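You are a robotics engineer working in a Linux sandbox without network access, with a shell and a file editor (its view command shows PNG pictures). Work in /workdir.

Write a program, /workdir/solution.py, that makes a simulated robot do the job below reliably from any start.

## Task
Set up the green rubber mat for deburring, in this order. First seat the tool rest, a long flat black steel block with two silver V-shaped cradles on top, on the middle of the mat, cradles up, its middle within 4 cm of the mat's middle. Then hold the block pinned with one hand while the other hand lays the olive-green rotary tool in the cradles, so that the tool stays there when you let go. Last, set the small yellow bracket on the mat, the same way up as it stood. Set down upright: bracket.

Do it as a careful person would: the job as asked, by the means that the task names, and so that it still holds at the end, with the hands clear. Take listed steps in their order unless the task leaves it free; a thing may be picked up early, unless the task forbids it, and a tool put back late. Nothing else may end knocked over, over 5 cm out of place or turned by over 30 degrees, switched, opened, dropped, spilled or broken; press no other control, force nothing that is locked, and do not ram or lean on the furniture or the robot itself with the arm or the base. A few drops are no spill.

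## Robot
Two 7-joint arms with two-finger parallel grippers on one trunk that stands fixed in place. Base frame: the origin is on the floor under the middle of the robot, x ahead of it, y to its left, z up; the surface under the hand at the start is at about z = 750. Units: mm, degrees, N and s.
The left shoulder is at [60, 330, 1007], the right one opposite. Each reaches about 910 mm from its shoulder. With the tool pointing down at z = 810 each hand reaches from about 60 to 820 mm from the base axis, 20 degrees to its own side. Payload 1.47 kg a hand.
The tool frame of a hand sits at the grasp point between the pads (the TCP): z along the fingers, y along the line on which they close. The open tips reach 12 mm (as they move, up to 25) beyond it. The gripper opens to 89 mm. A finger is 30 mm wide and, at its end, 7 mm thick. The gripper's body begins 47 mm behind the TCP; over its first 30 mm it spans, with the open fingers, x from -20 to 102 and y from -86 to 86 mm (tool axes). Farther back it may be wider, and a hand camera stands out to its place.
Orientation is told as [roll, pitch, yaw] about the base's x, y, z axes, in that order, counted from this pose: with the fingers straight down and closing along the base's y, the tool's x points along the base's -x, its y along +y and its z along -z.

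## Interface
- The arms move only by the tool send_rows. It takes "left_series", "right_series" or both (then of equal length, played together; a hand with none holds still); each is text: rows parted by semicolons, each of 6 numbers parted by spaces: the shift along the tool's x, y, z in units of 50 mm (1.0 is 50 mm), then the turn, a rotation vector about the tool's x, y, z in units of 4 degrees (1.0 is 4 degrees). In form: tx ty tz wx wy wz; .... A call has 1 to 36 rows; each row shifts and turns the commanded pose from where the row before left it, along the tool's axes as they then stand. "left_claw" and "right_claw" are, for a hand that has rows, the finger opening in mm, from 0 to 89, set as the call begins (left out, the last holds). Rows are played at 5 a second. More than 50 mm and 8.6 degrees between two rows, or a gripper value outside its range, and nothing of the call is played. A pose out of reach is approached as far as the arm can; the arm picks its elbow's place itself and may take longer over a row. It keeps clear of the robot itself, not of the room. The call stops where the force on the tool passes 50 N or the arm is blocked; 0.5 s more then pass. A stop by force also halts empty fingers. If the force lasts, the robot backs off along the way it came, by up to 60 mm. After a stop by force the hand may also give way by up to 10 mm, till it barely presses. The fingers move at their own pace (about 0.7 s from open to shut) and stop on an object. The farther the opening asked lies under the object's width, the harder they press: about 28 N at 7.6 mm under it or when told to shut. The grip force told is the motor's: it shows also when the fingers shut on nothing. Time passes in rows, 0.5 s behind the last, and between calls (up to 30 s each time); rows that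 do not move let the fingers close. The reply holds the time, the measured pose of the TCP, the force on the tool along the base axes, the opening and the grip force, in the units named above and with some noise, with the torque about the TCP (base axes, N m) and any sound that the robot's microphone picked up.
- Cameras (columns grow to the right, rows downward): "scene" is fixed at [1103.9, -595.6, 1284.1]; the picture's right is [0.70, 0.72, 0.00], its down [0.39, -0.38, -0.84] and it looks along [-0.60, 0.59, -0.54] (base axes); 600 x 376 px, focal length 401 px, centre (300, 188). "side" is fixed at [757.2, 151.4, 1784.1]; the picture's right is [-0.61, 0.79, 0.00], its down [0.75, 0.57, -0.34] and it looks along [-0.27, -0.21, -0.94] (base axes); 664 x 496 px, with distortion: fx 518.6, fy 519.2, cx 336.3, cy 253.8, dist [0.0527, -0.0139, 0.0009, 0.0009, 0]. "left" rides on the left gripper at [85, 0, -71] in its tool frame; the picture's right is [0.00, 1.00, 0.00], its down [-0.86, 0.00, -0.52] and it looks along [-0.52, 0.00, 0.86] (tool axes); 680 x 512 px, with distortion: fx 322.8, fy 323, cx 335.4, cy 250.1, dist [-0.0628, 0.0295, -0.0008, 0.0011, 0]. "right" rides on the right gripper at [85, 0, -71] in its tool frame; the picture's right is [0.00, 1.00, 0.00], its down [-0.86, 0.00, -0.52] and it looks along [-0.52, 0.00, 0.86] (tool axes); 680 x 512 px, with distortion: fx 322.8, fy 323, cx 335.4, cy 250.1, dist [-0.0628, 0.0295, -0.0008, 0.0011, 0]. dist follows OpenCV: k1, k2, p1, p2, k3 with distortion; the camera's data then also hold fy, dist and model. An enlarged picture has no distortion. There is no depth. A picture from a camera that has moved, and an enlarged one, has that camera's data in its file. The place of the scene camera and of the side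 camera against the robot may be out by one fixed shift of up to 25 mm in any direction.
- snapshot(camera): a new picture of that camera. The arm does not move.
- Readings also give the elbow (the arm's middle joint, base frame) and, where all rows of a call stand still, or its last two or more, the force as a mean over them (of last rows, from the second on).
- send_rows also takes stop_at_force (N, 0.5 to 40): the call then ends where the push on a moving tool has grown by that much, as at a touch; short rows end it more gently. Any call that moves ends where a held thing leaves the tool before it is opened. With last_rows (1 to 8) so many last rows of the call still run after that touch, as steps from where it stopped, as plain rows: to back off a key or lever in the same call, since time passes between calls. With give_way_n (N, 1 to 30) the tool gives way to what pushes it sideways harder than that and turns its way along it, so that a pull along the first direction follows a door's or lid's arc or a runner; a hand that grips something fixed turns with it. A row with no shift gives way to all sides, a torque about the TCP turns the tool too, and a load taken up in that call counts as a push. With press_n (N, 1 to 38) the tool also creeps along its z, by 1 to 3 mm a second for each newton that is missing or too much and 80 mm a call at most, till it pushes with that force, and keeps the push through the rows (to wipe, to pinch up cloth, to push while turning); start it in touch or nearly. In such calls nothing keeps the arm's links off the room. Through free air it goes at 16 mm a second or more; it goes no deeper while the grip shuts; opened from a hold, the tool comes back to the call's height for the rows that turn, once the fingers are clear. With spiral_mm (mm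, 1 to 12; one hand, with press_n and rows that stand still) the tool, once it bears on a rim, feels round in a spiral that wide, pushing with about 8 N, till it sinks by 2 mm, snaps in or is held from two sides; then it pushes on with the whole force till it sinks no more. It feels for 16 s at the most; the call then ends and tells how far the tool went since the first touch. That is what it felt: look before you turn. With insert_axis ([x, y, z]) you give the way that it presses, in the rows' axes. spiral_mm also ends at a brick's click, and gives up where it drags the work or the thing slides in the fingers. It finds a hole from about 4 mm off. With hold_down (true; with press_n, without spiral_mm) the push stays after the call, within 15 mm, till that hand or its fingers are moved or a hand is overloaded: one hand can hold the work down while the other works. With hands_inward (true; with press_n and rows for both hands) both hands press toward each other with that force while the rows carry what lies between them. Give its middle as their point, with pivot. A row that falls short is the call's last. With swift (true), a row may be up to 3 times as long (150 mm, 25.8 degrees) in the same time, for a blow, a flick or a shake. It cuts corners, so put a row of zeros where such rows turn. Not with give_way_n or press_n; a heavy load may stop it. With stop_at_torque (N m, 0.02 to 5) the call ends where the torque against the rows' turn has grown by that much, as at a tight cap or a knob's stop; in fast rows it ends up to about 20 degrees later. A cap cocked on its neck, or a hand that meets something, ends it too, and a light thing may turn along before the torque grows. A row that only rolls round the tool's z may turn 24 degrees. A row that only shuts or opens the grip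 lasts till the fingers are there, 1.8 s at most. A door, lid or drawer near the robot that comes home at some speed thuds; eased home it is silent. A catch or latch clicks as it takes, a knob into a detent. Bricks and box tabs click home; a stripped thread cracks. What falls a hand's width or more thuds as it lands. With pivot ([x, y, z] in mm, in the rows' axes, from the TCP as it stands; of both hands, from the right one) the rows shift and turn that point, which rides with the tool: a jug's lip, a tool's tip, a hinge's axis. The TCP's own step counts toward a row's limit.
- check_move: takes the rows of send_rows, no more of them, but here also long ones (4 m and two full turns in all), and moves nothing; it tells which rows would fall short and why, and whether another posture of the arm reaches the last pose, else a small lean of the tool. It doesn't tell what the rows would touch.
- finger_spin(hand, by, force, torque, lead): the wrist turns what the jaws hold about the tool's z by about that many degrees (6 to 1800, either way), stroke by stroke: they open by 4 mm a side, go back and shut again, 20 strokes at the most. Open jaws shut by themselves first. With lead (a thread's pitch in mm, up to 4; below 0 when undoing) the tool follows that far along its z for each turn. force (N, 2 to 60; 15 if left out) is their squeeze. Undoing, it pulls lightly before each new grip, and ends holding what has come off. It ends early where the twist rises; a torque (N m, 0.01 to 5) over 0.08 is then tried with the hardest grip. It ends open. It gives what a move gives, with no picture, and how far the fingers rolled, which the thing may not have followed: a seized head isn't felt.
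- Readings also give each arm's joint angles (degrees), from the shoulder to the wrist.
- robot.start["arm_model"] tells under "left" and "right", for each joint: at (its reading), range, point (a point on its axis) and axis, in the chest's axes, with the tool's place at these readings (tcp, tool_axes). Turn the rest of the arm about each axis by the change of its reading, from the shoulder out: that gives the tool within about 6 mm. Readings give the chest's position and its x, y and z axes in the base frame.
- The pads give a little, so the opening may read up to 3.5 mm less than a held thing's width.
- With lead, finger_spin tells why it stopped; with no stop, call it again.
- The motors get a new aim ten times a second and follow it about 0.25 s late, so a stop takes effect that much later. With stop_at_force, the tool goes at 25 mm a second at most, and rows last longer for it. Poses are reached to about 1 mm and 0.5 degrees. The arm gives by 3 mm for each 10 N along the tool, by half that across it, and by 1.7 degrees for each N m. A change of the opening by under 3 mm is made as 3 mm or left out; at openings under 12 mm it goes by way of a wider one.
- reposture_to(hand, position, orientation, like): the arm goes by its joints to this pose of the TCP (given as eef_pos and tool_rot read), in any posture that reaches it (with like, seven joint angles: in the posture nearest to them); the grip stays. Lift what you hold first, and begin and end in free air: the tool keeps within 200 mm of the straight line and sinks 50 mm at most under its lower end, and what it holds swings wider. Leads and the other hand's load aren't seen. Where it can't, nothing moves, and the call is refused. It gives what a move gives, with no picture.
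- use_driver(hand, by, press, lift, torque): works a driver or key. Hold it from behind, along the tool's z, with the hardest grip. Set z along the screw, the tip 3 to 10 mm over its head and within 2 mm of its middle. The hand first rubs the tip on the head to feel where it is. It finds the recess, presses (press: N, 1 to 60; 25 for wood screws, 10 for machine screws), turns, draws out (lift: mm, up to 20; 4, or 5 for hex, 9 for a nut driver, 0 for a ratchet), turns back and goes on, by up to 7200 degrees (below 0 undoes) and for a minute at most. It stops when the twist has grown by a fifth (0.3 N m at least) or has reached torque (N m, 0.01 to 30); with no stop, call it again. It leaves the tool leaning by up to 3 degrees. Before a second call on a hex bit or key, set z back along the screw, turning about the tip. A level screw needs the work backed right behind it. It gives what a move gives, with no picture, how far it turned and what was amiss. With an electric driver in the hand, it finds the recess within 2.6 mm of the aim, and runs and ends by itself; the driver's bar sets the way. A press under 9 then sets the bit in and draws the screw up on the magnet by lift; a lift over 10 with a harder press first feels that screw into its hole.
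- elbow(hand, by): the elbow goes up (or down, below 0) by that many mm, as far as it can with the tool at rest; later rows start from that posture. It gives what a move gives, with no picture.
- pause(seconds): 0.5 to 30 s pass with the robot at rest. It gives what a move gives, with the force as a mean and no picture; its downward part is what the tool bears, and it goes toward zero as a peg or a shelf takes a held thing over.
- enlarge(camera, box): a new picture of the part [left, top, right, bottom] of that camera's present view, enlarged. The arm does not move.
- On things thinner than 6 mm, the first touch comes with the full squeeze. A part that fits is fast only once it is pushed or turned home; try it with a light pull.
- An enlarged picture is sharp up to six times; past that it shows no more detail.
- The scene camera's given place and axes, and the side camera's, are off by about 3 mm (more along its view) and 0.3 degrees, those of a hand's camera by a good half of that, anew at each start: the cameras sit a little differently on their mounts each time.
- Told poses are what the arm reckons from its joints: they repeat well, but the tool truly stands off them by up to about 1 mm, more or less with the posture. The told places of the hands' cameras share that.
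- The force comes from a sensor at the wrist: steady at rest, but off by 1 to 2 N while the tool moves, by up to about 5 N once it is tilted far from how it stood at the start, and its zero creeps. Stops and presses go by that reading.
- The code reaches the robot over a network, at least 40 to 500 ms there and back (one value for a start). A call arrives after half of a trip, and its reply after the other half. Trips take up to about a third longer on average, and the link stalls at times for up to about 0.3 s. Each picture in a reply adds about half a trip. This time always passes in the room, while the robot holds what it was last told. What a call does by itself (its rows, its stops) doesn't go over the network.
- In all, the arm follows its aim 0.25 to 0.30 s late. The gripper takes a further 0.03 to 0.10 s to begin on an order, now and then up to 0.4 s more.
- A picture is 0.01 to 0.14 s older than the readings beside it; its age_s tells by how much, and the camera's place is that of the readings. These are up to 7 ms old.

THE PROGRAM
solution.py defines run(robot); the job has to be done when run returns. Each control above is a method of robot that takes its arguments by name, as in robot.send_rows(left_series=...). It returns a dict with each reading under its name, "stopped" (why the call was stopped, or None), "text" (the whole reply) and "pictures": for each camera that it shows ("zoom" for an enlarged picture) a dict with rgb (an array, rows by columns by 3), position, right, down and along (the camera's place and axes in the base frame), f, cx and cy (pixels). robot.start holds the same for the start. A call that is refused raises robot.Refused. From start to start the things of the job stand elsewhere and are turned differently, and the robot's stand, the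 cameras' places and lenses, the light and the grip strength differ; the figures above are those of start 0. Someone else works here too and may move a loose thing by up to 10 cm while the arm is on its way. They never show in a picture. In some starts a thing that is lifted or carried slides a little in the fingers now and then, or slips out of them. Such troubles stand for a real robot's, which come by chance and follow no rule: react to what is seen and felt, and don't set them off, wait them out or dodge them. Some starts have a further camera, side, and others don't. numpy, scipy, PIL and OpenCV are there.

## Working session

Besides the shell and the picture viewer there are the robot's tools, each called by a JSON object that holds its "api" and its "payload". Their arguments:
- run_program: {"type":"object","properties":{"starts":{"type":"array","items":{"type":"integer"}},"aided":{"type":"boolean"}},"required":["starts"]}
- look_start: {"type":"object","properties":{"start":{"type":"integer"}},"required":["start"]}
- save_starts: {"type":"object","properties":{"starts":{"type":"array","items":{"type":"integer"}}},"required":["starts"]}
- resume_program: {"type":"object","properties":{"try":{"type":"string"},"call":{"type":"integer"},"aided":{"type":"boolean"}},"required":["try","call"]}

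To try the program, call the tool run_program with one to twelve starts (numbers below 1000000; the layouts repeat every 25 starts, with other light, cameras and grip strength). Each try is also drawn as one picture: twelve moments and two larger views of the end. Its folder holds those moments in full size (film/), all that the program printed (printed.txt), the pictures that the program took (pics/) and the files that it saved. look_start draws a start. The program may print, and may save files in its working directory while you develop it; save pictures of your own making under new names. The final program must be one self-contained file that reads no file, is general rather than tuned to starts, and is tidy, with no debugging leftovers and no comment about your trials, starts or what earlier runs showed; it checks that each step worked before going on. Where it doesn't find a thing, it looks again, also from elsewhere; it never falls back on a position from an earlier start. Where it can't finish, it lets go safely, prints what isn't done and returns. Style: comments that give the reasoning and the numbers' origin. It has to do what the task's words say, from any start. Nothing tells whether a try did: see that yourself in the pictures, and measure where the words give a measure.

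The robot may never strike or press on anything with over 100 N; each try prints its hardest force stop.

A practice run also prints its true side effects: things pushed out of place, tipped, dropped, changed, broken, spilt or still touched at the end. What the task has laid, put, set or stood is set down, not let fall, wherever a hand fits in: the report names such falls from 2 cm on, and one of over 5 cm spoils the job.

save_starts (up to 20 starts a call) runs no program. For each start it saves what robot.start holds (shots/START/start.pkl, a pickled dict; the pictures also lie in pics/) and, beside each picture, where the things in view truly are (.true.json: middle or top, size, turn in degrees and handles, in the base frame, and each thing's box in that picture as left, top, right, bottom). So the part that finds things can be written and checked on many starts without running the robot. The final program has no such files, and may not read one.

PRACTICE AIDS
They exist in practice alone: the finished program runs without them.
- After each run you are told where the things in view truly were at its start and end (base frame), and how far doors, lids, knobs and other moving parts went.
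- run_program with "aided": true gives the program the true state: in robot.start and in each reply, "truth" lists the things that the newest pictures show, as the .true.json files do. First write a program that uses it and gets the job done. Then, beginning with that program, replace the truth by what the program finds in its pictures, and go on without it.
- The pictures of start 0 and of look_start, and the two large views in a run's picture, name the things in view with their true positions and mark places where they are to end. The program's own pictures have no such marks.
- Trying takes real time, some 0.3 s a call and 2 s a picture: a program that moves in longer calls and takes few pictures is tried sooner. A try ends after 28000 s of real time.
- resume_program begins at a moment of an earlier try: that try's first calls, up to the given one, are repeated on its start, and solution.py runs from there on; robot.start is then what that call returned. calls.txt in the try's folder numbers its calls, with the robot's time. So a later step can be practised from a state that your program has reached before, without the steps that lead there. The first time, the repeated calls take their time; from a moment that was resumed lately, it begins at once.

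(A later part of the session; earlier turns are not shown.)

```bash
cd /workdir; cat > tools_truth.py <<'E'
import json,glob,pickle
def truth(s):
    d={}
    for f in sorted(glob.glob(f'/workdir/shots/{s}/pics/*.true.json')):
        for t in json.load(open(f))['things']:
            n=t['name']+('_top' if 'top' in t else '')
            d.setdefault(n,t)
    return d
def start(s): return pickle.load(open(f'/workdir/shots/{s}/start.pkl','rb'))
E
python3 -c "
from tools_truth import *
for s in range(40):
    d=truth(s); st=start(s)
    print(s,'L',st['left_eef_pos'],'R',st['right_eef_pos'],st['chest position'],list(st['pictures']))
    for n in ['green craft mat','iron rest','rotary tool','rough bracket']:
        t=d.get(n)
        print('    ',n,t and (t['centre'],t['size'],t['yaw'],t['tilt'],t['foot_top_z']))
    print('     others',[(n,t.get('centre',t.get('top'))) for n,t in d.items() if n not in ['green craft mat','iron rest','rotary tool','rough bracket']])
"
```

```text
0 L [438.9, 146.7, 1015.9] R [467.8, -195.0, 984.3] [-0.0, 0.0, 1007.0] ['scene', 'right', 'left', 'side']
     green craft mat ([695.0, -28.0, 751.0], [500.0, 370.0, 2.0], -90.0, 0, [750.0, 752.0])
     iron rest ([445.0, -176.0, 774.0], [60.0, 170.0, 48.0], 5.0, 0, [750.0, 798.0])
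     rotary tool ([458.0, 90.0, 769.0], [36.0, 133.0, 36.0], -90.0, 1, [750.0, 788.0])
     rough bracket ([667.0, 280.0, 771.0], [45.0, 30.0, 42.0], 9.0, 0, [750.0, 792.0])
     others [('iron rest_top', [445.0, -176.0, 778.0]), ('rotary tool power switch', [464.0, 90.0, 793.0]), ('grinding stone', [364.0, 90.0, 767.0]), ('computer mouse', [515.0, -378.0, 765.0]), ('filament tube', [706.0, -444.0, 1097.0])]
1 L [432.8, 164.0, 998.7] R [398.3, -235.5, 1041.5] [0.1, -0.1, 1006.9] ['scene', 'right', 'left', 'side']
     green craft mat ([595.0, -78.0, 751.0], [500.0, 370.0, 2.0], -90.0, 0, [750.0, 752.0])
     iron rest ([316.0, -132.0, 774.0], [60.0, 170.0, 48.0], 171.0, 0, [750.0, 798.0])
     rotary tool ([358.0, 40.0, 769.0], [36.0, 133.0, 36.0], -90.0, 1, [750.0, 788.0])
     rough bracket ([488.0, 231.0, 771.0], [45.0, 30.0, 42.0], 175.0, 0, [750.0, 792.0])
     others [('iron rest_top', [316.0, -132.0, 778.0]), ('rotary tool power switch', [364.0, 40.0, 793.0]), ('grinding stone', [264.0, 40.0, 767.0]), ('filament tube', [606.0, -494.0, 1097.0]), ('computer mouse', [415.0, -428.0, 765.0]), ('feeder tube', [755.0, -435.0, 1129.0]), ('laptop lid', [440.0, 520.0, 774.0]), ('laptop', [440.0, 520.0, 758.0]), ('usb stick', [650.0, 480.0, 803.0])]
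2 L [492.9, 205.8, 982.7] R [568.8, -326.1, 976.9] [0.1, 0.0, 1007.0] ['scene', 'right', 'left', 'side']
     green craft mat ([695.0, -78.0, 751.0], [500.0, 370.0, 2.0], -90.0, 0, [750.0, 752.0])
     iron rest ([472.0, -92.0, 774.0], [60.0, 170.0, 48.0], -5.0, 0, [750.0, 798.0])
     rotary tool ([458.0, 40.0, 769.0], [36.0, 133.0, 36.0], -90.0, 1, [750.0, 788.0])
     rough bracket ([465.0, 93.0, 771.0], [45.0, 30.0, 42.0], 19.0, 0, [750.0, 792.0])
     others [('iron rest_top', [472.0, -92.0, 778.0]), ('computer mouse', [515.0, -428.0, 765.0]), ('filament tube', [706.0, -494.0, 1097.0]), ('rotary tool power switch', [464.0, 40.0, 793.0]), ('grinding stone', [364.0, 40.0, 767.0]), ('feeder tube', [855.0, -435.0, 1129.0]), ('desk printer print head', [687.0, -654.0, 924.0]), ('desk printer gantry', [741.0, -654.0, 896.0]), ('laptop lid', [540.0, 520.0, 774.0]), ('laptop', [540.0, 520.0, 758.0]), ('orange test lead', [894.0, -360.0, 753.0]), ('desk printer bed', [688.0, -696.0, 846.0])]
3 L [453.7, 90.9, 1004.1] R [552.2, -361.7, 984.4] [0.0, 0.2, 1007.0] ['scene', 'right', 'left', 'side']
     green craft mat ([595.0, -128.0, 751.0], [500.0, 370.0, 2.0], -90.0, 0, [750.0, 752.0])
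     iron rest ([346.0, -269.0, 774.0], [60.0, 170.0, 48.0], 0.0, 0, [750.0, 798.0])
     rotary tool ([358.0, -10.0, 769.0], [36.0, 133.0, 36.0], -90.0, 1, [750.0, 788.0])
     rough bracket ([330.0, 206.0, 771.0], [45.0, 30.0, 42.0], 105.0, 0, [750.0, 792.0])
     others [('iron rest_top', [346.0, -269.0, 778.0]), ('filament tube', [606.0, -544.0, 1097.0]), ('rotary tool power switch', [364.0, -10.0, 793.0]), ('feeder tube', [755.0, -485.0, 1129.0]), ('computer mouse', [415.0, -478.0, 765.0]), ('grinding stone', [264.0, -10.0, 767.0]), ('orange test lead', [794.0, -410.0, 753.0]), ('desk printer gantry', [641.0, -704.0, 896.0]), ('desk printer bed', [588.0, -746.0, 846.0]), ('black build plate', [580.0, -749.0, 854.0]), ('green organiser box right clip', [941.0, -265.0, 831.0]), ('clamp holder', [988.0, -415.0, 988.0])]
4 L [367.3, 134.4, 1080.5] R [438.5, -148.3, 1049.1] [0.1, 0.1, 1006.9] ['scene', 'right', 'left', 'side']
     green craft mat ([545.0, -28.0, 751.0], [500.0, 370.0, 2.0], -90.0, 0, [750.0, 752.0])
     iron rest ([287.0, -121.0, 774.0], [60.0, 170.0, 48.0], 170.0, 0, [750.0, 798.0])
     rotary tool ([308.0, 90.0, 769.0], [36.0, 133.0, 36.0], -90.0, 1, [750.0, 788.0])
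     rough bracket ([259.0, 262.0, 771.0], [45.0, 30.0, 42.0], 31.0, 0, [750.0, 792.0])
     others [('iron rest_top', [287.0, -121.0, 778.0]), ('rotary tool power switch', [314.0, 90.0, 793.0]), ('filament tube', [556.0, -444.0, 1097.0]), ('grinding stone', [214.0, 90.0, 767.0]), ('feeder tube', [705.0, -385.0, 1129.0]), ('computer mouse', [365.0, -378.0, 765.0])]
5 L [458.7, 60.1, 984.5] R [452.0, -329.5, 1004.8] [-0.0, 0.2, 1007.0] ['scene', 'right', 'left', 'side']
     green craft mat ([645.0, -178.0, 751.0], [500.0, 370.0, 2.0], -90.0, 0, [750.0, 752.0])
     iron rest ([400.0, -300.0, 774.0], [60.0, 170.0, 48.0], 0.0, 0, [750.0, 798.0])
     rotary tool ([408.0, -60.0, 769.0], [36.0, 133.0, 36.0], -90.0, 1, [750.0, 788.0])
     rough bracket ([587.0, 131.0, 771.0], [45.0, 30.0, 42.0], -16.0, 0, [750.0, 792.0])
     others [('iron rest_top', [400.0, -300.0, 778.0]), ('rotary tool power switch', [414.0, -60.0, 793.0]), ('grinding stone', [314.0, -60.0, 767.0]), ('computer mouse', [465.0, -528.0, 765.0]), ('filament tube', [656.0, -594.0, 1097.0]), ('laptop lid', [490.0, 420.0, 774.0]), ('laptop', [490.0, 420.0, 758.0]), ('feeder tube', [805.0, -535.0, 1129.0]), ('usb stick', [700.0, 380.0, 803.0])]
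6 L [438.7, 146.3, 1033.8] R [566.1, -326.9, 1016.2] [-0.1, 0.1, 1006.9] ['scene', 'right', 'left', 'side']
     green craft mat ([595.0, -128.0, 751.0], [500.0, 370.0, 2.0], -90.0, 0, [750.0, 752.0])
     iron rest ([335.0, -210.0, 774.0], [60.0, 170.0, 48.0], -18.0, 0, [750.0, 798.0])
     rotary tool ([358.0, -10.0, 769.0], [36.0, 133.0, 36.0], -90.0, 1, [750.0, 788.0])
     rough bracket ([551.0, 219.0, 771.0], [45.0, 30.0, 42.0], -1.0, 0, [750.0, 792.0])
     others [('iron rest_top', [335.0, -210.0, 778.0]), ('filament tube', [606.0, -544.0, 1097.0]), ('feeder tube', [755.0, -485.0, 1129.0]), ('rotary tool power switch', [364.0, -10.0, 793.0]), ('computer mouse', [415.0, -478.0, 765.0]), ('grinding stone', [264.0, -10.0, 767.0]), ('orange test lead', [794.0, -410.0, 753.0]), ('desk printer print head', [587.0, -704.0, 924.0]), ('desk printer gantry', [641.0, -704.0, 896.0]), ('laptop lid', [440.0, 470.0, 774.0]), ('usb stick', [650.0, 430.0, 803.0]), ('green organiser box right clip', [941.0, -265.0, 831.0])]
7 L [485.5, 72.2, 992.3] R [491.9, -435.8, 1063.5] [-0.1, -0.0, 1007.0] ['scene', 'right', 'left', 'side']
     green craft mat ([545.0, -78.0, 751.0], [500.0, 370.0, 2.0], -90.0, 0, [750.0, 752.0])
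     iron rest ([307.0, -275.0, 774.0], [60.0, 170.0, 48.0], -4.0, 0, [750.0, 798.0])
     rotary tool ([308.0, 40.0, 769.0], [36.0, 133.0, 36.0], -90.0, 1, [750.0, 788.0])
     rough bracket ([260.0, 111.0, 771.0], [45.0, 30.0, 42.0], -167.0, 0, [750.0, 792.0])
     others [('iron rest_top', [307.0, -275.0, 778.0]), ('filament tube', [560.0, -495.0, 1098.0]), ('feeder tube', [705.0, -435.0, 1129.0]), ('desk printer print head', [537.0, -654.0, 924.0]), ('rotary tool power switch', [314.0, 40.0, 793.0]), ('desk printer gantry', [591.0, -654.0, 896.0]), ('computer mouse', [365.0, -428.0, 765.0]), ('black build plate', [530.0, -699.0, 854.0]), ('desk printer bed', [538.0, -697.0, 846.0]), ('grinding stone', [214.0, 40.0, 767.0]), ('usb cable', [745.0, 275.0, 753.0]), ('orange test lead', [744.0, -360.0, 753.0])]
8 L [411.4, 212.1, 1067.1] R [431.3, -167.1, 1045.5] [0.0, 0.0, 1007.0] ['scene', 'right', 'left', 'side']
     green craft mat ([595.0, -78.0, 751.0], [500.0, 370.0, 2.0], -90.0, 0, [750.0, 752.0])
     iron rest ([336.0, -119.0, 774.0], [60.0, 170.0, 48.0], 159.0, 0, [750.0, 798.0])
     rotary tool ([358.0, 40.0, 769.0], [36.0, 133.0, 36.0], -90.0, 1, [750.0, 788.0])
     rough bracket ([524.0, 252.0, 771.0], [45.0, 30.0, 42.0], 7.0, 0, [750.0, 792.0])
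     others [('iron rest_top', [336.0, -119.0, 778.0]), ('rotary tool power switch', [364.0, 40.0, 793.0]), ('filament tube', [606.0, -494.0, 1097.0]), ('grinding stone', [264.0, 40.0, 767.0]), ('computer mouse', [415.0, -428.0, 765.0]), ('laptop lid', [440.0, 520.0, 774.0]), ('feeder tube', [755.0, -435.0, 1129.0]), ('laptop', [440.0, 520.0, 758.0]), ('usb stick', [650.0, 480.0, 803.0])]
9 L [387.3, 60.2, 1077.1] R [361.6, -288.6, 1084.0] [-0.1, -0.0, 1006.9] ['scene', 'right', 'left', 'side']
     green craft mat ([745.0, -128.0, 751.0], [500.0, 370.0, 2.0], -90.0, 0, [750.0, 752.0])
     iron rest ([497.0, -228.0, 774.0], [60.0, 170.0, 48.0], -168.0, 0, [750.0, 798.0])
     rotary tool ([508.0, -10.0, 769.0], [36.0, 133.0, 36.0], -90.0, 1, [750.0, 788.0])
     rough bracket ([461.0, 48.0, 771.0], [45.0, 30.0, 42.0], 75.0, 0, [750.0, 792.0])
     others [('iron rest_top', [497.0, -228.0, 778.0]), ('grinding stone', [414.0, -10.0, 767.0]), ('rotary tool power switch', [514.0, -10.0, 793.0]), ('computer mouse', [565.0, -478.0, 765.0])]
10 L [426.1, 180.2, 1044.0] R [411.7, -210.1, 1027.4] [-0.1, -0.1, 1007.0] ['scene', 'right', 'left', 'side']
     green craft mat ([645.0, -28.0, 751.0], [500.0, 370.0, 2.0], -90.0, 0, [750.0, 752.0])
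     iron rest ([386.0, -227.0, 774.0], [60.0, 170.0, 48.0], 157.0, 0, [750.0, 798.0])
     rotary tool ([408.0, 90.0, 769.0], [36.0, 133.0, 36.0], -90.0, 1, [750.0, 788.0])
     rough bracket ([467.0, 330.0, 771.0], [45.0, 30.0, 42.0], -160.0, 0, [750.0, 792.0])
     others [('iron rest_top', [386.0, -227.0, 778.0]), ('rotary tool power switch', [414.0, 90.0, 793.0]), ('grinding stone', [314.0, 90.0, 767.0]), ('computer mouse', [465.0, -378.0, 765.0]), ('filament tube', [656.0, -444.0, 1097.0]), ('feeder tube', [805.0, -385.0, 1129.0])]
11 L [381.7, 262.0, 1079.7] R [458.2, -64.7, 1021.4] [-0.0, -0.1, 1007.0] ['scene', 'right', 'left', 'side']
     green craft mat ([595.0, 22.0, 751.0], [500.0, 370.0, 2.0], -90.0, 0, [750.0, 752.0])
     iron rest ([340.0, -12.0, 774.0], [60.0, 170.0, 48.0], -19.0, 0, [750.0, 798.0])
     rotary tool ([358.0, 140.0, 769.0], [36.0, 133.0, 36.0], -90.0, 1, [750.0, 788.0])
     rough bracket ([432.0, 327.0, 771.0], [45.0, 30.0, 42.0], -99.0, 0, [750.0, 792.0])
     others [('iron rest_top', [340.0, -12.0, 778.0]), ('rotary tool power switch', [364.0, 140.0, 793.0]), ('grinding stone', [264.0, 140.0, 767.0]), ('filament tube', [606.0, -394.0, 1097.0]), ('computer mouse', [415.0, -328.0, 765.0]), ('feeder tube', [755.0, -335.0, 1129.0])]
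12 L [461.7, 30.8, 993.7] R [392.0, -324.1, 1060.9] [-0.1, -0.1, 1006.9] ['scene', 'right', 'left', 'side']
     green craft mat ([695.0, -178.0, 751.0], [500.0, 370.0, 2.0], -90.0, 0, [750.0, 752.0])
     iron rest ([436.0, -350.0, 774.0], [60.0, 170.0, 48.0], 32.0, 0, [750.0, 798.0])
     rotary tool ([458.0, -60.0, 769.0], [36.0, 133.0, 36.0], -90.0, 1, [750.0, 788.0])
     rough bracket ([680.0, 158.0, 771.0], [45.0, 30.0, 42.0], 15.0, 0, [750.0, 792.0])
     others [('iron rest_top', [436.0, -350.0, 778.0]), ('rotary tool power switch', [464.0, -60.0, 793.0]), ('grinding stone', [364.0, -60.0, 767.0]), ('computer mouse', [515.0, -528.0, 765.0]), ('filament tube', [706.0, -594.0, 1097.0])]
13 L [605.3, 218.5, 974.1] R [427.4, -178.9, 1036.2] [0.1, -0.1, 1007.0] ['scene', 'right', 'left', 'side']
     green craft mat ([595.0, -28.0, 751.0], [500.0, 370.0, 2.0], -90.0, 0, [750.0, 752.0])
     iron rest ([322.0, -148.0, 774.0], [60.0, 170.0, 48.0], 15.0, 0, [750.0, 798.0])
     rotary tool ([358.0, 90.0, 769.0], [36.0, 133.0, 36.0], -90.0, 1, [750.0, 788.0])
     rough bracket ([533.0, 269.0, 771.0], [45.0, 30.0, 42.0], 126.0, 0, [750.0, 792.0])
     others [('iron rest_top', [322.0, -148.0, 778.0]), ('usb cable', [795.0, 325.0, 753.0]), ('filament tube', [606.0, -444.0, 1097.0]), ('rotary tool power switch', [364.0, 90.0, 793.0]), ('computer mouse', [415.0, -378.0, 765.0]), ('usb stick', [650.0, 530.0, 803.0]), ('usb hub', [650.0, 530.0, 765.0]), ('grinding stone', [264.0, 90.0, 767.0]), ('parts packet', [1028.0, 216.0, 956.0]), ('blue spring clamp', [971.0, 68.0, 813.0]), ('laptop lid', [440.0, 570.0, 774.0])]
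14 L [369.5, 129.2, 1076.9] R [425.4, -183.7, 1032.4] [-0.0, 0.1, 1007.0] ['scene', 'right', 'left', 'side']
     green craft mat ([695.0, -28.0, 751.0], [500.0, 370.0, 2.0], -90.0, 0, [750.0, 752.0])
     iron rest ([449.0, -192.0, 774.0], [60.0, 170.0, 48.0], -8.0, 0, [750.0, 798.0])
     rotary tool ([458.0, 90.0, 769.0], [36.0, 133.0, 36.0], -90.0, 1, [750.0, 788.0])
     rough bracket ([456.0, 175.0, 771.0], [45.0, 30.0, 42.0], -167.0, 0, [750.0, 792.0])
     others [('iron rest_top', [449.0, -192.0, 778.0]), ('rotary tool power switch', [464.0, 90.0, 793.0]), ('grinding stone', [364.0, 90.0, 767.0]), ('computer mouse', [515.0, -378.0, 765.0]), ('filament tube', [706.0, -444.0, 1097.0])]
15 L [442.3, 137.6, 1051.0] R [398.1, -236.2, 1084.4] [-0.1, 0.2, 1006.9] ['scene', 'right', 'left', 'side']
     green craft mat ([645.0, -78.0, 751.0], [500.0, 370.0, 2.0], -90.0, 0, [750.0, 752.0])
     iron rest ([381.0, -214.0, 774.0], [60.0, 170.0, 48.0], -173.0, 0, [750.0, 798.0])
     rotary tool ([408.0, 40.0, 769.0], [36.0, 133.0, 36.0], -90.0, 1, [750.0, 788.0])
     rough bracket ([574.0, 286.0, 771.0], [45.0, 30.0, 42.0], 6.0, 0, [750.0, 792.0])
     others [('iron rest_top', [381.0, -214.0, 778.0]), ('rotary tool power switch', [414.0, 40.0, 793.0]), ('grinding stone', [314.0, 40.0, 767.0]), ('filament tube', [656.0, -494.0, 1097.0]), ('computer mouse', [465.0, -428.0, 765.0])]
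16 L [424.5, 183.9, 1051.2] R [401.1, -230.8, 1083.9] [-0.1, -0.0, 1007.1] ['scene', 'right', 'left', 'side']
     green craft mat ([595.0, -78.0, 751.0], [500.0, 370.0, 2.0], -90.0, 0, [750.0, 752.0])
     iron rest ([331.0, -170.0, 774.0], [60.0, 170.0, 48.0], -30.0, 0, [750.0, 798.0])
     rotary tool ([358.0, 40.0, 769.0], [36.0, 133.0, 36.0], -90.0, 1, [750.0, 788.0])
     rough bracket ([523.0, 244.0, 771.0], [45.0, 30.0, 42.0], 47.0, 0, [750.0, 792.0])
     others [('iron rest_top', [331.0, -170.0, 778.0]), ('rotary tool power switch', [364.0, 40.0, 793.0]), ('filament tube', [606.0, -494.0, 1097.0]), ('grinding stone', [264.0, 40.0, 767.0]), ('computer mouse', [415.0, -428.0, 765.0]), ('feeder tube', [755.0, -435.0, 1129.0]), ('laptop lid', [440.0, 520.0, 774.0]), ('laptop', [440.0, 520.0, 758.0]), ('usb stick', [650.0, 480.0, 803.0])]
17 L [379.2, 100.2, 1082.5] R [365.9, -284.6, 1077.6] [0.0, 0.1, 1006.9] ['scene', 'right', 'left', 'side']
     green craft mat ([695.0, -178.0, 751.0], [500.0, 370.0, 2.0], -90.0, 0, [750.0, 752.0])
     iron rest ([421.0, -275.0, 774.0], [60.0, 170.0, 48.0], -7.0, 0, [750.0, 798.0])
     rotary tool ([458.0, -60.0, 769.0], [36.0, 133.0, 36.0], -90.0, 1, [750.0, 788.0])
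     rough bracket ([590.0, 168.0, 771.0], [45.0, 30.0, 42.0], 143.0, 0, [750.0, 792.0])
     others [('iron rest_top', [421.0, -275.0, 778.0]), ('rotary tool power switch', [464.0, -60.0, 793.0]), ('grinding stone', [364.0, -60.0, 767.0]), ('computer mouse', [515.0, -528.0, 765.0])]
18 L [458.1, 242.2, 1072.2] R [440.5, -141.3, 1025.7] [-0.2, 0.0, 1006.8] ['scene', 'right', 'left', 'side']
     green craft mat ([595.0, 22.0, 751.0], [500.0, 370.0, 2.0], -90.0, 0, [750.0, 752.0])
     iron rest ([350.0, -100.0, 774.0], [60.0, 170.0, 48.0], 0.0, 0, [750.0, 798.0])
< truncated lines 112-134 >
...0, 2.0], -90.0, 0, [750.0, 752.0])
     iron rest ([402.0, -158.0, 774.0], [60.0, 170.0, 48.0], 12.0, 0, [750.0, 798.0])
     rotary tool ([408.0, 40.0, 769.0], [36.0, 133.0, 36.0], -90.0, 1, [750.0, 788.0])
     rough bracket ([365.0, 110.0, 771.0], [45.0, 30.0, 42.0], -80.0, 0, [750.0, 792.0])
     others [('iron rest_top', [402.0, -158.0, 778.0]), ('rotary tool power switch', [414.0, 40.0, 793.0]), ('grinding stone', [314.0, 40.0, 767.0]), ('computer mouse', [465.0, -428.0, 765.0]), ('filament tube', [656.0, -494.0, 1097.0]), ('laptop lid', [490.0, 520.0, 774.0])]
23 L [462.3, 14.6, 1044.8] R [495.0, -421.6, 1075.4] [0.1, -0.1, 1007.1] ['scene', 'right', 'left', 'side']
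     green craft mat ([595.0, -178.0, 751.0], [500.0, 370.0, 2.0], -90.0, 0, [750.0, 752.0])
     iron rest ([343.0, -361.0, 774.0], [60.0, 170.0, 48.0], 8.0, 0, [750.0, 798.0])
     rotary tool ([358.0, -60.0, 769.0], [36.0, 133.0, 36.0], -90.0, 1, [750.0, 788.0])
     rough bracket ([445.0, 168.0, 771.0], [45.0, 30.0, 42.0], 31.0, 0, [750.0, 792.0])
     others [('iron rest_top', [343.0, -361.0, 778.0]), ('filament tube', [606.0, -594.0, 1097.0]), ('rotary tool power switch', [364.0, -60.0, 793.0]), ('feeder tube', [755.0, -535.0, 1129.0]), ('computer mouse', [415.0, -528.0, 765.0]), ('grinding stone', [264.0, -60.0, 767.0]), ('desk printer print head', [587.0, -754.0, 924.0]), ('desk printer gantry', [641.0, -754.0, 896.0]), ('orange test lead', [794.0, -460.0, 753.0]), ('black build plate', [580.0, -799.0, 854.0]), ('desk printer bed', [588.0, -797.0, 846.0])]
24 L [462.0, 22.7, 984.8] R [464.4, -396.5, 1078.9] [-0.1, 0.1, 1007.0] ['scene', 'right', 'left', 'side']
     green craft mat ([695.0, -178.0, 751.0], [500.0, 370.0, 2.0], -90.0, 0, [750.0, 752.0])
     iron rest ([403.0, -282.0, 774.0], [60.0, 170.0, 48.0], 4.0, 0, [750.0, 798.0])
     rotary tool ([458.0, -60.0, 769.0], [36.0, 133.0, 36.0], -90.0, 1, [750.0, 788.0])
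     rough bracket ([461.0, 40.0, 771.0], [45.0, 30.0, 42.0], -36.0, 0, [750.0, 792.0])
     others [('iron rest_top', [403.0, -282.0, 778.0]), ('rotary tool power switch', [464.0, -60.0, 793.0]), ('grinding stone', [364.0, -60.0, 767.0]), ('filament tube', [706.0, -594.0, 1097.0]), ('computer mouse', [515.0, -528.0, 765.0]), ('feeder tube', [855.0, -535.0, 1129.0]), ('desk printer print head', [687.0, -754.0, 924.0])]
25 L [413.2, 208.1, 1068.7] R [548.1, -197.0, 977.6] [0.0, -0.0, 1007.0] ['scene', 'right', 'left', 'side']
     green craft mat ([695.0, -28.0, 751.0], [500.0, 370.0, 2.0], -90.0, 0, [750.0, 752.0])
     iron rest ([445.0, -176.0, 774.0], [60.0, 170.0, 48.0], 5.0, 0, [750.0, 798.0])
     rotary tool ([458.0, 90.0, 769.0], [36.0, 133.0, 36.0], -90.0, 1, [750.0, 788.0])
     rough bracket ([667.0, 280.0, 771.0], [45.0, 30.0, 42.0], 9.0, 0, [750.0, 792.0])
     others [('iron rest_top', [445.0, -176.0, 778.0]), ('computer mouse', [515.0, -378.0, 765.0]), ('rotary tool power switch', [464.0, 90.0, 793.0]), ('filament tube', [706.0, -444.0, 1097.0]), ('grinding stone', [364.0, 90.0, 767.0]), ('feeder tube', [855.0, -385.0, 1129.0]), ('orange test lead', [894.0, -310.0, 753.0]), ('desk printer print head', [687.0, -604.0, 924.0])]
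26 L [613.8, 206.7, 982.2] R [428.0, -175.7, 1079.2] [0.0, -0.1, 1006.9] ['scene', 'right', 'left', 'side']
     green craft mat ([595.0, -78.0, 751.0], [500.0, 370.0, 2.0], -90.0, 0, [750.0, 752.0])
     iron rest ([316.0, -132.0, 774.0], [60.0, 170.0, 48.0], 171.0, 0, [750.0, 798.0])
     rotary tool ([358.0, 40.0, 769.0], [36.0, 133.0, 36.0], -90.0, 1, [750.0, 788.0])
     rough bracket ([488.0, 231.0, 771.0], [45.0, 30.0, 42.0], 175.0, 0, [750.0, 792.0])
     others [('iron rest_top', [316.0, -132.0, 778.0]), ('usb cable', [795.0, 275.0, 753.0]), ('usb stick', [650.0, 480.0, 803.0]), ('usb hub', [650.0, 480.0, 765.0]), ('rotary tool power switch', [364.0, 40.0, 793.0]), ('filament tube', [606.0, -494.0, 1097.0]), ('computer mouse', [415.0, -428.0, 765.0]), ('grinding stone', [264.0, 40.0, 767.0]), ('laptop lid', [440.0, 520.0, 774.0]), ('feeder tube', [755.0, -435.0, 1129.0]), ('laptop', [440.0, 520.0, 758.0]), ('blue spring clamp', [971.0, 18.0, 813.0])]
27 L [369.0, 131.1, 1079.8] R [363.3, -146.7, 1082.5] [0.0, 0.1, 1007.1] ['scene', 'right', 'left', 'side']
     green craft mat ([695.0, -78.0, 751.0], [500.0, 370.0, 2.0], -90.0, 0, [750.0, 752.0])
     iron rest ([472.0, -92.0, 774.0], [60.0, 170.0, 48.0], -5.0, 0, [750.0, 798.0])
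     rotary tool ([458.0, 40.0, 769.0], [36.0, 133.0, 36.0], -90.0, 1, [750.0, 788.0])
     rough bracket ([465.0, 93.0, 771.0], [45.0, 30.0, 42.0], 19.0, 0, [750.0, 792.0])
     others [('iron rest_top', [472.0, -92.0, 778.0]), ('rotary tool power switch', [464.0, 40.0, 793.0]), ('grinding stone', [364.0, 40.0, 767.0])]
28 L [460.3, 50.6, 999.1] R [551.8, -335.1, 1022.3] [0.1, 0.1, 1007.0] ['scene', 'right', 'left', 'side']
     green craft mat ([595.0, -128.0, 751.0], [500.0, 370.0, 2.0], -90.0, 0, [750.0, 752.0])
     iron rest ([346.0, -269.0, 774.0], [60.0, 170.0, 48.0], 0.0, 0, [750.0, 798.0])
     rotary tool ([358.0, -10.0, 769.0], [36.0, 133.0, 36.0], -90.0, 1, [750.0, 788.0])
     rough bracket ([330.0, 206.0, 771.0], [45.0, 30.0, 42.0], 105.0, 0, [750.0, 792.0])
     others [('iron rest_top', [346.0, -269.0, 778.0]), ('filament tube', [606.0, -544.0, 1097.0]), ('rotary tool power switch', [364.0, -10.0, 793.0]), ('feeder tube', [755.0, -485.0, 1129.0]), ('grinding stone', [264.0, -10.0, 767.0]), ('computer mouse', [415.0, -478.0, 765.0]), ('orange test lead', [794.0, -410.0, 753.0]), ('desk printer print head', [587.0, -704.0, 924.0]), ('desk printer gantry', [641.0, -704.0, 896.0]), ('green organiser box right clip', [941.0, -265.0, 831.0]), ('desk printer bed', [588.0, -746.0, 846.0]), ('black build plate', [580.0, -749.0, 854.0])]
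29 L [425.3, 182.8, 1055.2] R [446.6, -123.7, 1052.0] [0.0, 0.1, 1007.1] ['scene', 'right', 'left', 'side']
     green craft mat ([545.0, -28.0, 751.0], [500.0, 370.0, 2.0], -90.0, 0, [750.0, 752.0])
     iron rest ([287.0, -121.0, 774.0], [60.0, 170.0, 48.0], 170.0, 0, [750.0, 798.0])
     rotary tool ([308.0, 90.0, 769.0], [36.0, 133.0, 36.0], -90.0, 1, [750.0, 788.0])
     rough bracket ([259.0, 262.0, 771.0], [45.0, 30.0, 42.0], 31.0, 0, [750.0, 792.0])
     others [('iron rest_top', [287.0, -121.0, 778.0]), ('rotary tool power switch', [314.0, 90.0, 793.0]), ('filament tube', [556.0, -444.0, 1097.0]), ('grinding stone', [214.0, 90.0, 767.0]), ('feeder tube', [705.0, -385.0, 1129.0]), ('computer mouse', [365.0, -378.0, 765.0])]
30 L [462.4, 22.3, 1047.8] R [453.0, -347.2, 986.9] [-0.3, 0.1, 1006.9] ['scene', 'right', 'left', 'side']
     green craft mat ([645.0, -178.0, 751.0], [500.0, 370.0, 2.0], -90.0, 0, [750.0, 752.0])
     iron rest ([400.0, -300.0, 774.0], [60.0, 170.0, 48.0], 0.0, 0, [750.0, 798.0])
     rotary tool ([408.0, -60.0, 769.0], [36.0, 133.0, 36.0], -90.0, 1, [750.0, 788.0])
     rough bracket ([587.0, 131.0, 771.0], [45.0, 30.0, 42.0], -16.0, 0, [750.0, 792.0])
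     others [('iron rest_top', [400.0, -300.0, 778.0]), ('rotary tool power switch', [414.0, -60.0, 793.0]), ('computer mouse', [465.0, -528.0, 765.0]), ('grinding stone', [314.0, -60.0, 767.0]), ('filament tube', [656.0, -594.0, 1097.0]), ('feeder tube', [805.0, -535.0, 1129.0])]
31 L [436.3, 155.0, 1006.6] R [430.1, -292.2, 1033.2] [-0.2, -0.1, 1007.1] ['scene', 'right', 'left', 'side']
     green craft mat ([595.0, -128.0, 751.0], [500.0, 370.0, 2.0], -90.0, 0, [750.0, 752.0])
     iron rest ([335.0, -210.0, 774.0], [60.0, 170.0, 48.0], -18.0, 0, [750.0, 798.0])
     rotary tool ([358.0, -10.0, 769.0], [36.0, 133.0, 36.0], -90.0, 1, [750.0, 788.0])
     rough bracket ([551.0, 219.0, 771.0], [45.0, 30.0, 42.0], -1.0, 0, [750.0, 792.0])
     others [('iron rest_top', [335.0, -210.0, 778.0]), ('rotary tool power switch', [364.0, -10.0, 793.0]), ('filament tube', [606.0, -544.0, 1097.0]), ('computer mouse', [415.0, -478.0, 765.0]), ('grinding stone', [264.0, -10.0, 767.0]), ('feeder tube', [755.0, -485.0, 1129.0]), ('laptop lid', [440.0, 470.0, 774.0]), ('laptop', [440.0, 470.0, 758.0]), ('usb stick', [650.0, 430.0, 803.0]), ('usb hub', [650.0, 430.0, 765.0]), ('usb cable', [795.0, 225.0, 753.0])]
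32 L [456.1, 80.0, 1023.1] R [439.8, -331.2, 1021.8] [-0.1, -0.0, 1007.0] ['scene', 'right', 'left', 'side']
     green craft mat ([545.0, -78.0, 751.0], [500.0, 370.0, 2.0], -90.0, 0, [750.0, 752.0])
     iron rest ([307.0, -275.0, 774.0], [60.0, 170.0, 48.0], -4.0, 0, [750.0, 798.0])
     rotary tool ([308.0, 40.0, 769.0], [36.0, 133.0, 36.0], -90.0, 1, [750.0, 788.0])
     rough bracket ([260.0, 111.0, 771.0], [45.0, 30.0, 42.0], -167.0, 0, [750.0, 792.0])
     others [('iron rest_top', [307.0, -275.0, 778.0]), ('filament tube', [556.0, -494.0, 1097.0]), ('rotary tool power switch', [314.0, 40.0, 793.0]), ('computer mouse', [365.0, -428.0, 765.0]), ('feeder tube', [705.0, -435.0, 1129.0]), ('desk printer print head', [537.0, -654.0, 924.0]), ('grinding stone', [214.0, 40.0, 767.0]), ('desk printer gantry', [591.0, -654.0, 896.0]), ('orange test lead', [744.0, -360.0, 753.0]), ('black build plate', [530.0, -699.0, 854.0]), ('desk printer bed', [538.0, -697.0, 846.0]), ('belt tension knob', [305.0, -687.0, 800.0])]
33 L [433.3, 161.8, 1051.1] R [427.1, -178.6, 1037.4] [-0.1, -0.1, 1006.8] ['scene', 'right', 'left', 'side']
     green craft mat ([595.0, -78.0, 751.0], [500.0, 370.0, 2.0], -90.0, 0, [750.0, 752.0])
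     iron rest ([336.0, -119.0, 774.0], [60.0, 170.0, 48.0], 159.0, 0, [750.0, 798.0])
     rotary tool ([358.0, 40.0, 769.0], [36.0, 133.0, 36.0], -90.0, 1, [750.0, 788.0])
     rough bracket ([524.0, 252.0, 771.0], [45.0, 30.0, 42.0], 7.0, 0, [750.0, 792.0])
     others [('iron rest_top', [336.0, -119.0, 778.0]), ('rotary tool power switch', [364.0, 40.0, 793.0]), ('grinding stone', [264.0, 40.0, 767.0]), ('filament tube', [606.0, -494.0, 1097.0]), ('computer mouse', [415.0, -428.0, 765.0]), ('feeder tube', [755.0, -435.0, 1129.0])]
34 L [443.6, 133.8, 1053.8] R [371.7, -275.6, 1073.6] [-0.0, 0.1, 1006.9] ['scene', 'right', 'left', 'side']
     green craft mat ([745.0, -128.0, 751.0], [500.0, 370.0, 2.0], -90.0, 0, [750.0, 752.0])
     iron rest ([497.0, -228.0, 774.0], [60.0, 170.0, 48.0], -168.0, 0, [750.0, 798.0])
     rotary tool ([508.0, -10.0, 769.0], [36.0, 133.0, 36.0], -90.0, 1, [750.0, 788.0])
     rough bracket ([461.0, 48.0, 771.0], [45.0, 30.0, 42.0], 75.0, 0, [750.0, 792.0])
     others [('iron rest_top', [497.0, -228.0, 778.0]), ('rotary tool power switch', [514.0, -10.0, 793.0]), ('grinding stone', [414.0, -10.0, 767.0]), ('computer mouse', [565.0, -478.0, 765.0])]
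35 L [422.6, 187.8, 1065.6] R [567.2, -310.1, 990.8] [-0.1, -0.0, 1006.9] ['scene', 'right', 'left', 'side']
     green craft mat ([645.0, -28.0, 751.0], [500.0, 370.0, 2.0], -90.0, 0, [750.0, 752.0])
     iron rest ([386.0, -227.0, 774.0], [60.0, 170.0, 48.0], 158.0, 0, [750.0, 798.0])
     rotary tool ([408.0, 90.0, 769.0], [36.0, 133.0, 36.0], -90.0, 1, [750.0, 788.0])
     rough bracket ([467.0, 330.0, 771.0], [45.0, 30.0, 42.0], -160.0, 0, [750.0, 792.0])
     others [('iron rest_top', [386.0, -227.0, 778.0]), ('filament tube', [656.0, -444.0, 1097.0]), ('computer mouse', [465.0, -378.0, 765.0]), ('feeder tube', [805.0, -385.0, 1129.0]), ('rotary tool power switch', [414.0, 90.0, 793.0]), ('desk printer print head', [637.0, -604.0, 924.0]), ('grinding stone', [314.0, 90.0, 767.0]), ('desk printer gantry', [691.0, -604.0, 896.0]), ('orange test lead', [844.0, -310.0, 753.0]), ('black build plate', [630.0, -649.0, 854.0]), ('desk printer bed', [638.0, -646.0, 846.0]), ('belt tension knob', [405.0, -637.0, 800.0])]
36 L [490.9, 368.3, 978.2] R [385.6, -68.1, 1070.4] [-0.1, -0.0, 1007.0] ['scene', 'right', 'left', 'side']
     green craft mat ([595.0, 22.0, 751.0], [500.0, 370.0, 2.0], -90.0, 0, [750.0, 752.0])
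     iron rest ([340.0, -12.0, 774.0], [60.0, 170.0, 48.0], -19.0, 0, [750.0, 798.0])
     rotary tool ([358.0, 140.0, 769.0], [36.0, 133.0, 36.0], -90.0, 1, [750.0, 788.0])
     rough bracket ([432.0, 327.0, 771.0], [45.0, 30.0, 42.0], -99.0, 0, [750.0, 792.0])
     others [('iron rest_top', [340.0, -12.0, 778.0]), ('usb stick', [650.0, 580.0, 803.0]), ('rotary tool power switch', [364.0, 140.0, 793.0]), ('laptop lid', [440.0, 620.0, 774.0]), ('laptop', [440.0, 620.0, 758.0]), ('usb hub', [650.0, 580.0, 765.0]), ('usb cable', [795.0, 375.0, 753.0]), ('grinding stone', [264.0, 140.0, 767.0]), ('filament tube', [606.0, -394.0, 1097.0]), ('computer mouse', [415.0, -328.0, 765.0])]
37 L [385.0, 72.4, 1062.7] R [370.0, -277.5, 1078.0] [0.0, 0.1, 1007.1] ['scene', 'right', 'left', 'side']
     green craft mat ([695.0, -178.0, 751.0], [500.0, 370.0, 2.0], -90.0, 0, [750.0, 752.0])
     iron rest ([436.0, -350.0, 774.0], [60.0, 170.0, 48.0], 32.0, 0, [750.0, 798.0])
     rotary tool ([458.0, -60.0, 769.0], [36.0, 133.0, 36.0], -90.0, 1, [750.0, 788.0])
     rough bracket ([680.0, 158.0, 771.0], [45.0, 30.0, 42.0], 15.0, 0, [750.0, 792.0])
     others [('iron rest_top', [436.0, -350.0, 778.0]), ('rotary tool power switch', [464.0, -60.0, 793.0]), ('grinding stone', [364.0, -60.0, 767.0]), ('computer mouse', [515.0, -528.0, 765.0])]
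38 L [465.9, 155.6, 980.9] R [439.9, -144.7, 1042.2] [-0.2, -0.1, 1006.9] ['scene', 'right', 'left', 'side']
     green craft mat ([595.0, -28.0, 751.0], [500.0, 370.0, 2.0], -90.0, 0, [750.0, 752.0])
     iron rest ([322.0, -148.0, 774.0], [60.0, 170.0, 48.0], 15.0, 0, [750.0, 798.0])
     rotary tool ([358.0, 90.0, 769.0], [36.0, 133.0, 36.0], -90.0, 1, [750.0, 788.0])
     rough bracket ([533.0, 269.0, 771.0], [45.0, 30.0, 42.0], 126.0, 0, [750.0, 792.0])
     others [('iron rest_top', [322.0, -148.0, 778.0]), ('rotary tool power switch', [364.0, 90.0, 793.0]), ('grinding stone', [264.0, 90.0, 767.0]), ('filament tube', [606.0, -444.0, 1097.0]), ('computer mouse', [415.0, -378.0, 765.0]), ('feeder tube', [755.0, -385.0, 1129.0]), ('usb cable', [795.0, 325.0, 753.0])]
39 L [563.0, 210.2, 980.9] R [427.7, -177.3, 1077.2] [0.0, 0.0, 1007.1] ['scene', 'right', 'left', 'side']
     green craft mat ([695.0, -28.0, 751.0], [500.0, 370.0, 2.0], -90.0, 0, [750.0, 752.0])
     iron rest ([449.0, -192.0, 774.0], [60.0, 170.0, 48.0], -8.0, 0, [750.0, 798.0])
     rotary tool ([458.0, 90.0, 769.0], [36.0, 133.0, 36.0], -90.0, 1, [750.0, 788.0])
     rough bracket ([456.0, 175.0, 771.0], [45.0, 30.0, 42.0], -167.0, 0, [750.0, 792.0])
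     others [('iron rest_top', [449.0, -192.0, 778.0]), ('rotary tool power switch', [464.0, 90.0, 793.0]), ('grinding stone', [364.0, 90.0, 767.0]), ('computer mouse', [515.0, -378.0, 765.0]), ('filament tube', [706.0, -444.0, 1097.0]), ('usb stick', [750.0, 530.0, 803.0]), ('laptop lid', [540.0, 570.0, 774.0]), ('usb cable', [895.0, 325.0, 753.0]), ('laptop', [540.0, 570.0, 758.0]), ('usb hub', [750.0, 530.0, 765.0])]
```

```bash
cd /workdir; python3 -c "
from tools_truth import *
import numpy as np
for s in range(25):
    d=truth(s); st=start(s)
    m=np.array(d['green craft mat']['centre'][:2])
    r=d['iron rest'];t=d['rotary tool'];b=d['rough bracket']
    print(s,'mat',m,'rest',np.array(r['centre'][:2])-m,r['yaw'],'tool',np.array(t['centre'][:2])-m,t['yaw'],'brk',np.array(b['centre'][:2])-m,b['yaw'], len(st['pictures']))
"
cat > montage.py <<'E'
import sys,cv2,numpy as np
def montage(files,out,cols,scale=1.0,labels=None):
    ims=[cv2.imread(f) if isinstance(f,str) else f for f in files]
    ims=[cv2.resize(i,None,fx=scale,fy=scale,interpolation=cv2.INTER_AREA if scale<1 else cv2.INTER_CUBIC) for i in ims]
    h=max(i.shape[0] for i in ims);w=max(i.shape[1] for i in ims)
    rows=(len(ims)+cols-1)//cols
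    M=np.zeros((rows*h,cols*w,3),np.uint8)
    for k,i in enumerate(ims):
        i=i.copy()
        if labels: cv2.putText(i,str(labels[k]),(4,16),0,0.55,(0,255,255),2)
        M[k//cols*h:k//cols*h+i.shape[0],k%cols*w:k%cols*w+i.shape[1]]=i
    cv2.imwrite(out,M)
E
mkdir -p v; python3 -c "
from montage import *
ss=[2,3,4,7,9,12]
montage([f'shots/{s}/pics/000_{c}.png' for s in ss for c in ['right','left']],'v/a.png',4,0.7,[f'{s}{c}' for s in ss for c in 'RL'])
"
```

```text
0 mat [695. -28.] rest [-250. -148.] 5.0 tool [-237.  118.] -90.0 brk [-28. 308.] 9.0 4
1 mat [595. -78.] rest [-279.  -54.] 171.0 tool [-237.  118.] -90.0 brk [-107.  309.] 175.0 4
2 mat [695. -78.] rest [-223.  -14.] -5.0 tool [-237.  118.] -90.0 brk [-230.  171.] 19.0 4
3 mat [ 595. -128.] rest [-249. -141.] 0.0 tool [-237.  118.] -90.0 brk [-265.  334.] 105.0 4
4 mat [545. -28.] rest [-258.  -93.] 170.0 tool [-237.  118.] -90.0 brk [-286.  290.] 31.0 4
5 mat [ 645. -178.] rest [-245. -122.] 0.0 tool [-237.  118.] -90.0 brk [-58. 309.] -16.0 4
6 mat [ 595. -128.] rest [-260.  -82.] -18.0 tool [-237.  118.] -90.0 brk [-44. 347.] -1.0 4
7 mat [545. -78.] rest [-238. -197.] -4.0 tool [-237.  118.] -90.0 brk [-285.  189.] -167.0 4
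8 mat [595. -78.] rest [-259.  -41.] 159.0 tool [-237.  118.] -90.0 brk [-71. 330.] 7.0 4
9 mat [ 745. -128.] rest [-248. -100.] -168.0 tool [-237.  118.] -90.0 brk [-284.  176.] 75.0 4
10 mat [645. -28.] rest [-259. -199.] 157.0 tool [-237.  118.] -90.0 brk [-178.  358.] -160.0 4
11 mat [595.  22.] rest [-255.  -34.] -19.0 tool [-237.  118.] -90.0 brk [-163.  305.] -99.0 4
12 mat [ 695. -178.] rest [-259. -172.] 32.0 tool [-237.  118.] -90.0 brk [-15. 336.] 15.0 4
13 mat [595. -28.] rest [-273. -120.] 15.0 tool [-237.  118.] -90.0 brk [-62. 297.] 126.0 4
14 mat [695. -28.] rest [-246. -164.] -8.0 tool [-237.  118.] -90.0 brk [-239.  203.] -167.0 4
15 mat [645. -78.] rest [-264. -136.] -173.0 tool [-237.  118.] -90.0 brk [-71. 364.] 6.0 4
16 mat [595. -78.] rest [-264.  -92.] -30.0 tool [-237.  118.] -90.0 brk [-72. 322.] 47.0 4
17 mat [ 695. -178.] rest [-274.  -97.] -7.0 tool [-237.  118.] -90.0 brk [-105.  346.] 143.0 4
18 mat [595.  22.] rest [-245. -122.] 0.0 tool [-237.  118.] -90.0 brk [-217.  318.] 40.0 4
19 mat [ 645. -128.] rest [-260.  -53.] 15.0 tool [-237.  118.] -90.0 brk [-275.  195.] 161.0 4
20 mat [745. -78.] rest [-266.  -46.] -3.0 tool [-237.  118.] -90.0 brk [-215.  263.] -175.0 4
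21 mat [745. -78.] rest [-270.  -55.] -29.0 tool [-237.  118.] -90.0 brk [-102.  326.] 139.0 4
22 mat [645. -78.] rest [-243.  -80.] 12.0 tool [-237.  118.] -90.0 brk [-280.  188.] -80.0 4
23 mat [ 595. -178.] rest [-252. -183.] 8.0 tool [-237.  118.] -90.0 brk [-150.  346.] 31.0 4
24 mat [ 695. -178.] rest [-292. -104.] 4.0 tool [-237.  118.] -90.0 brk [-234.  218.] -36.0 4
```

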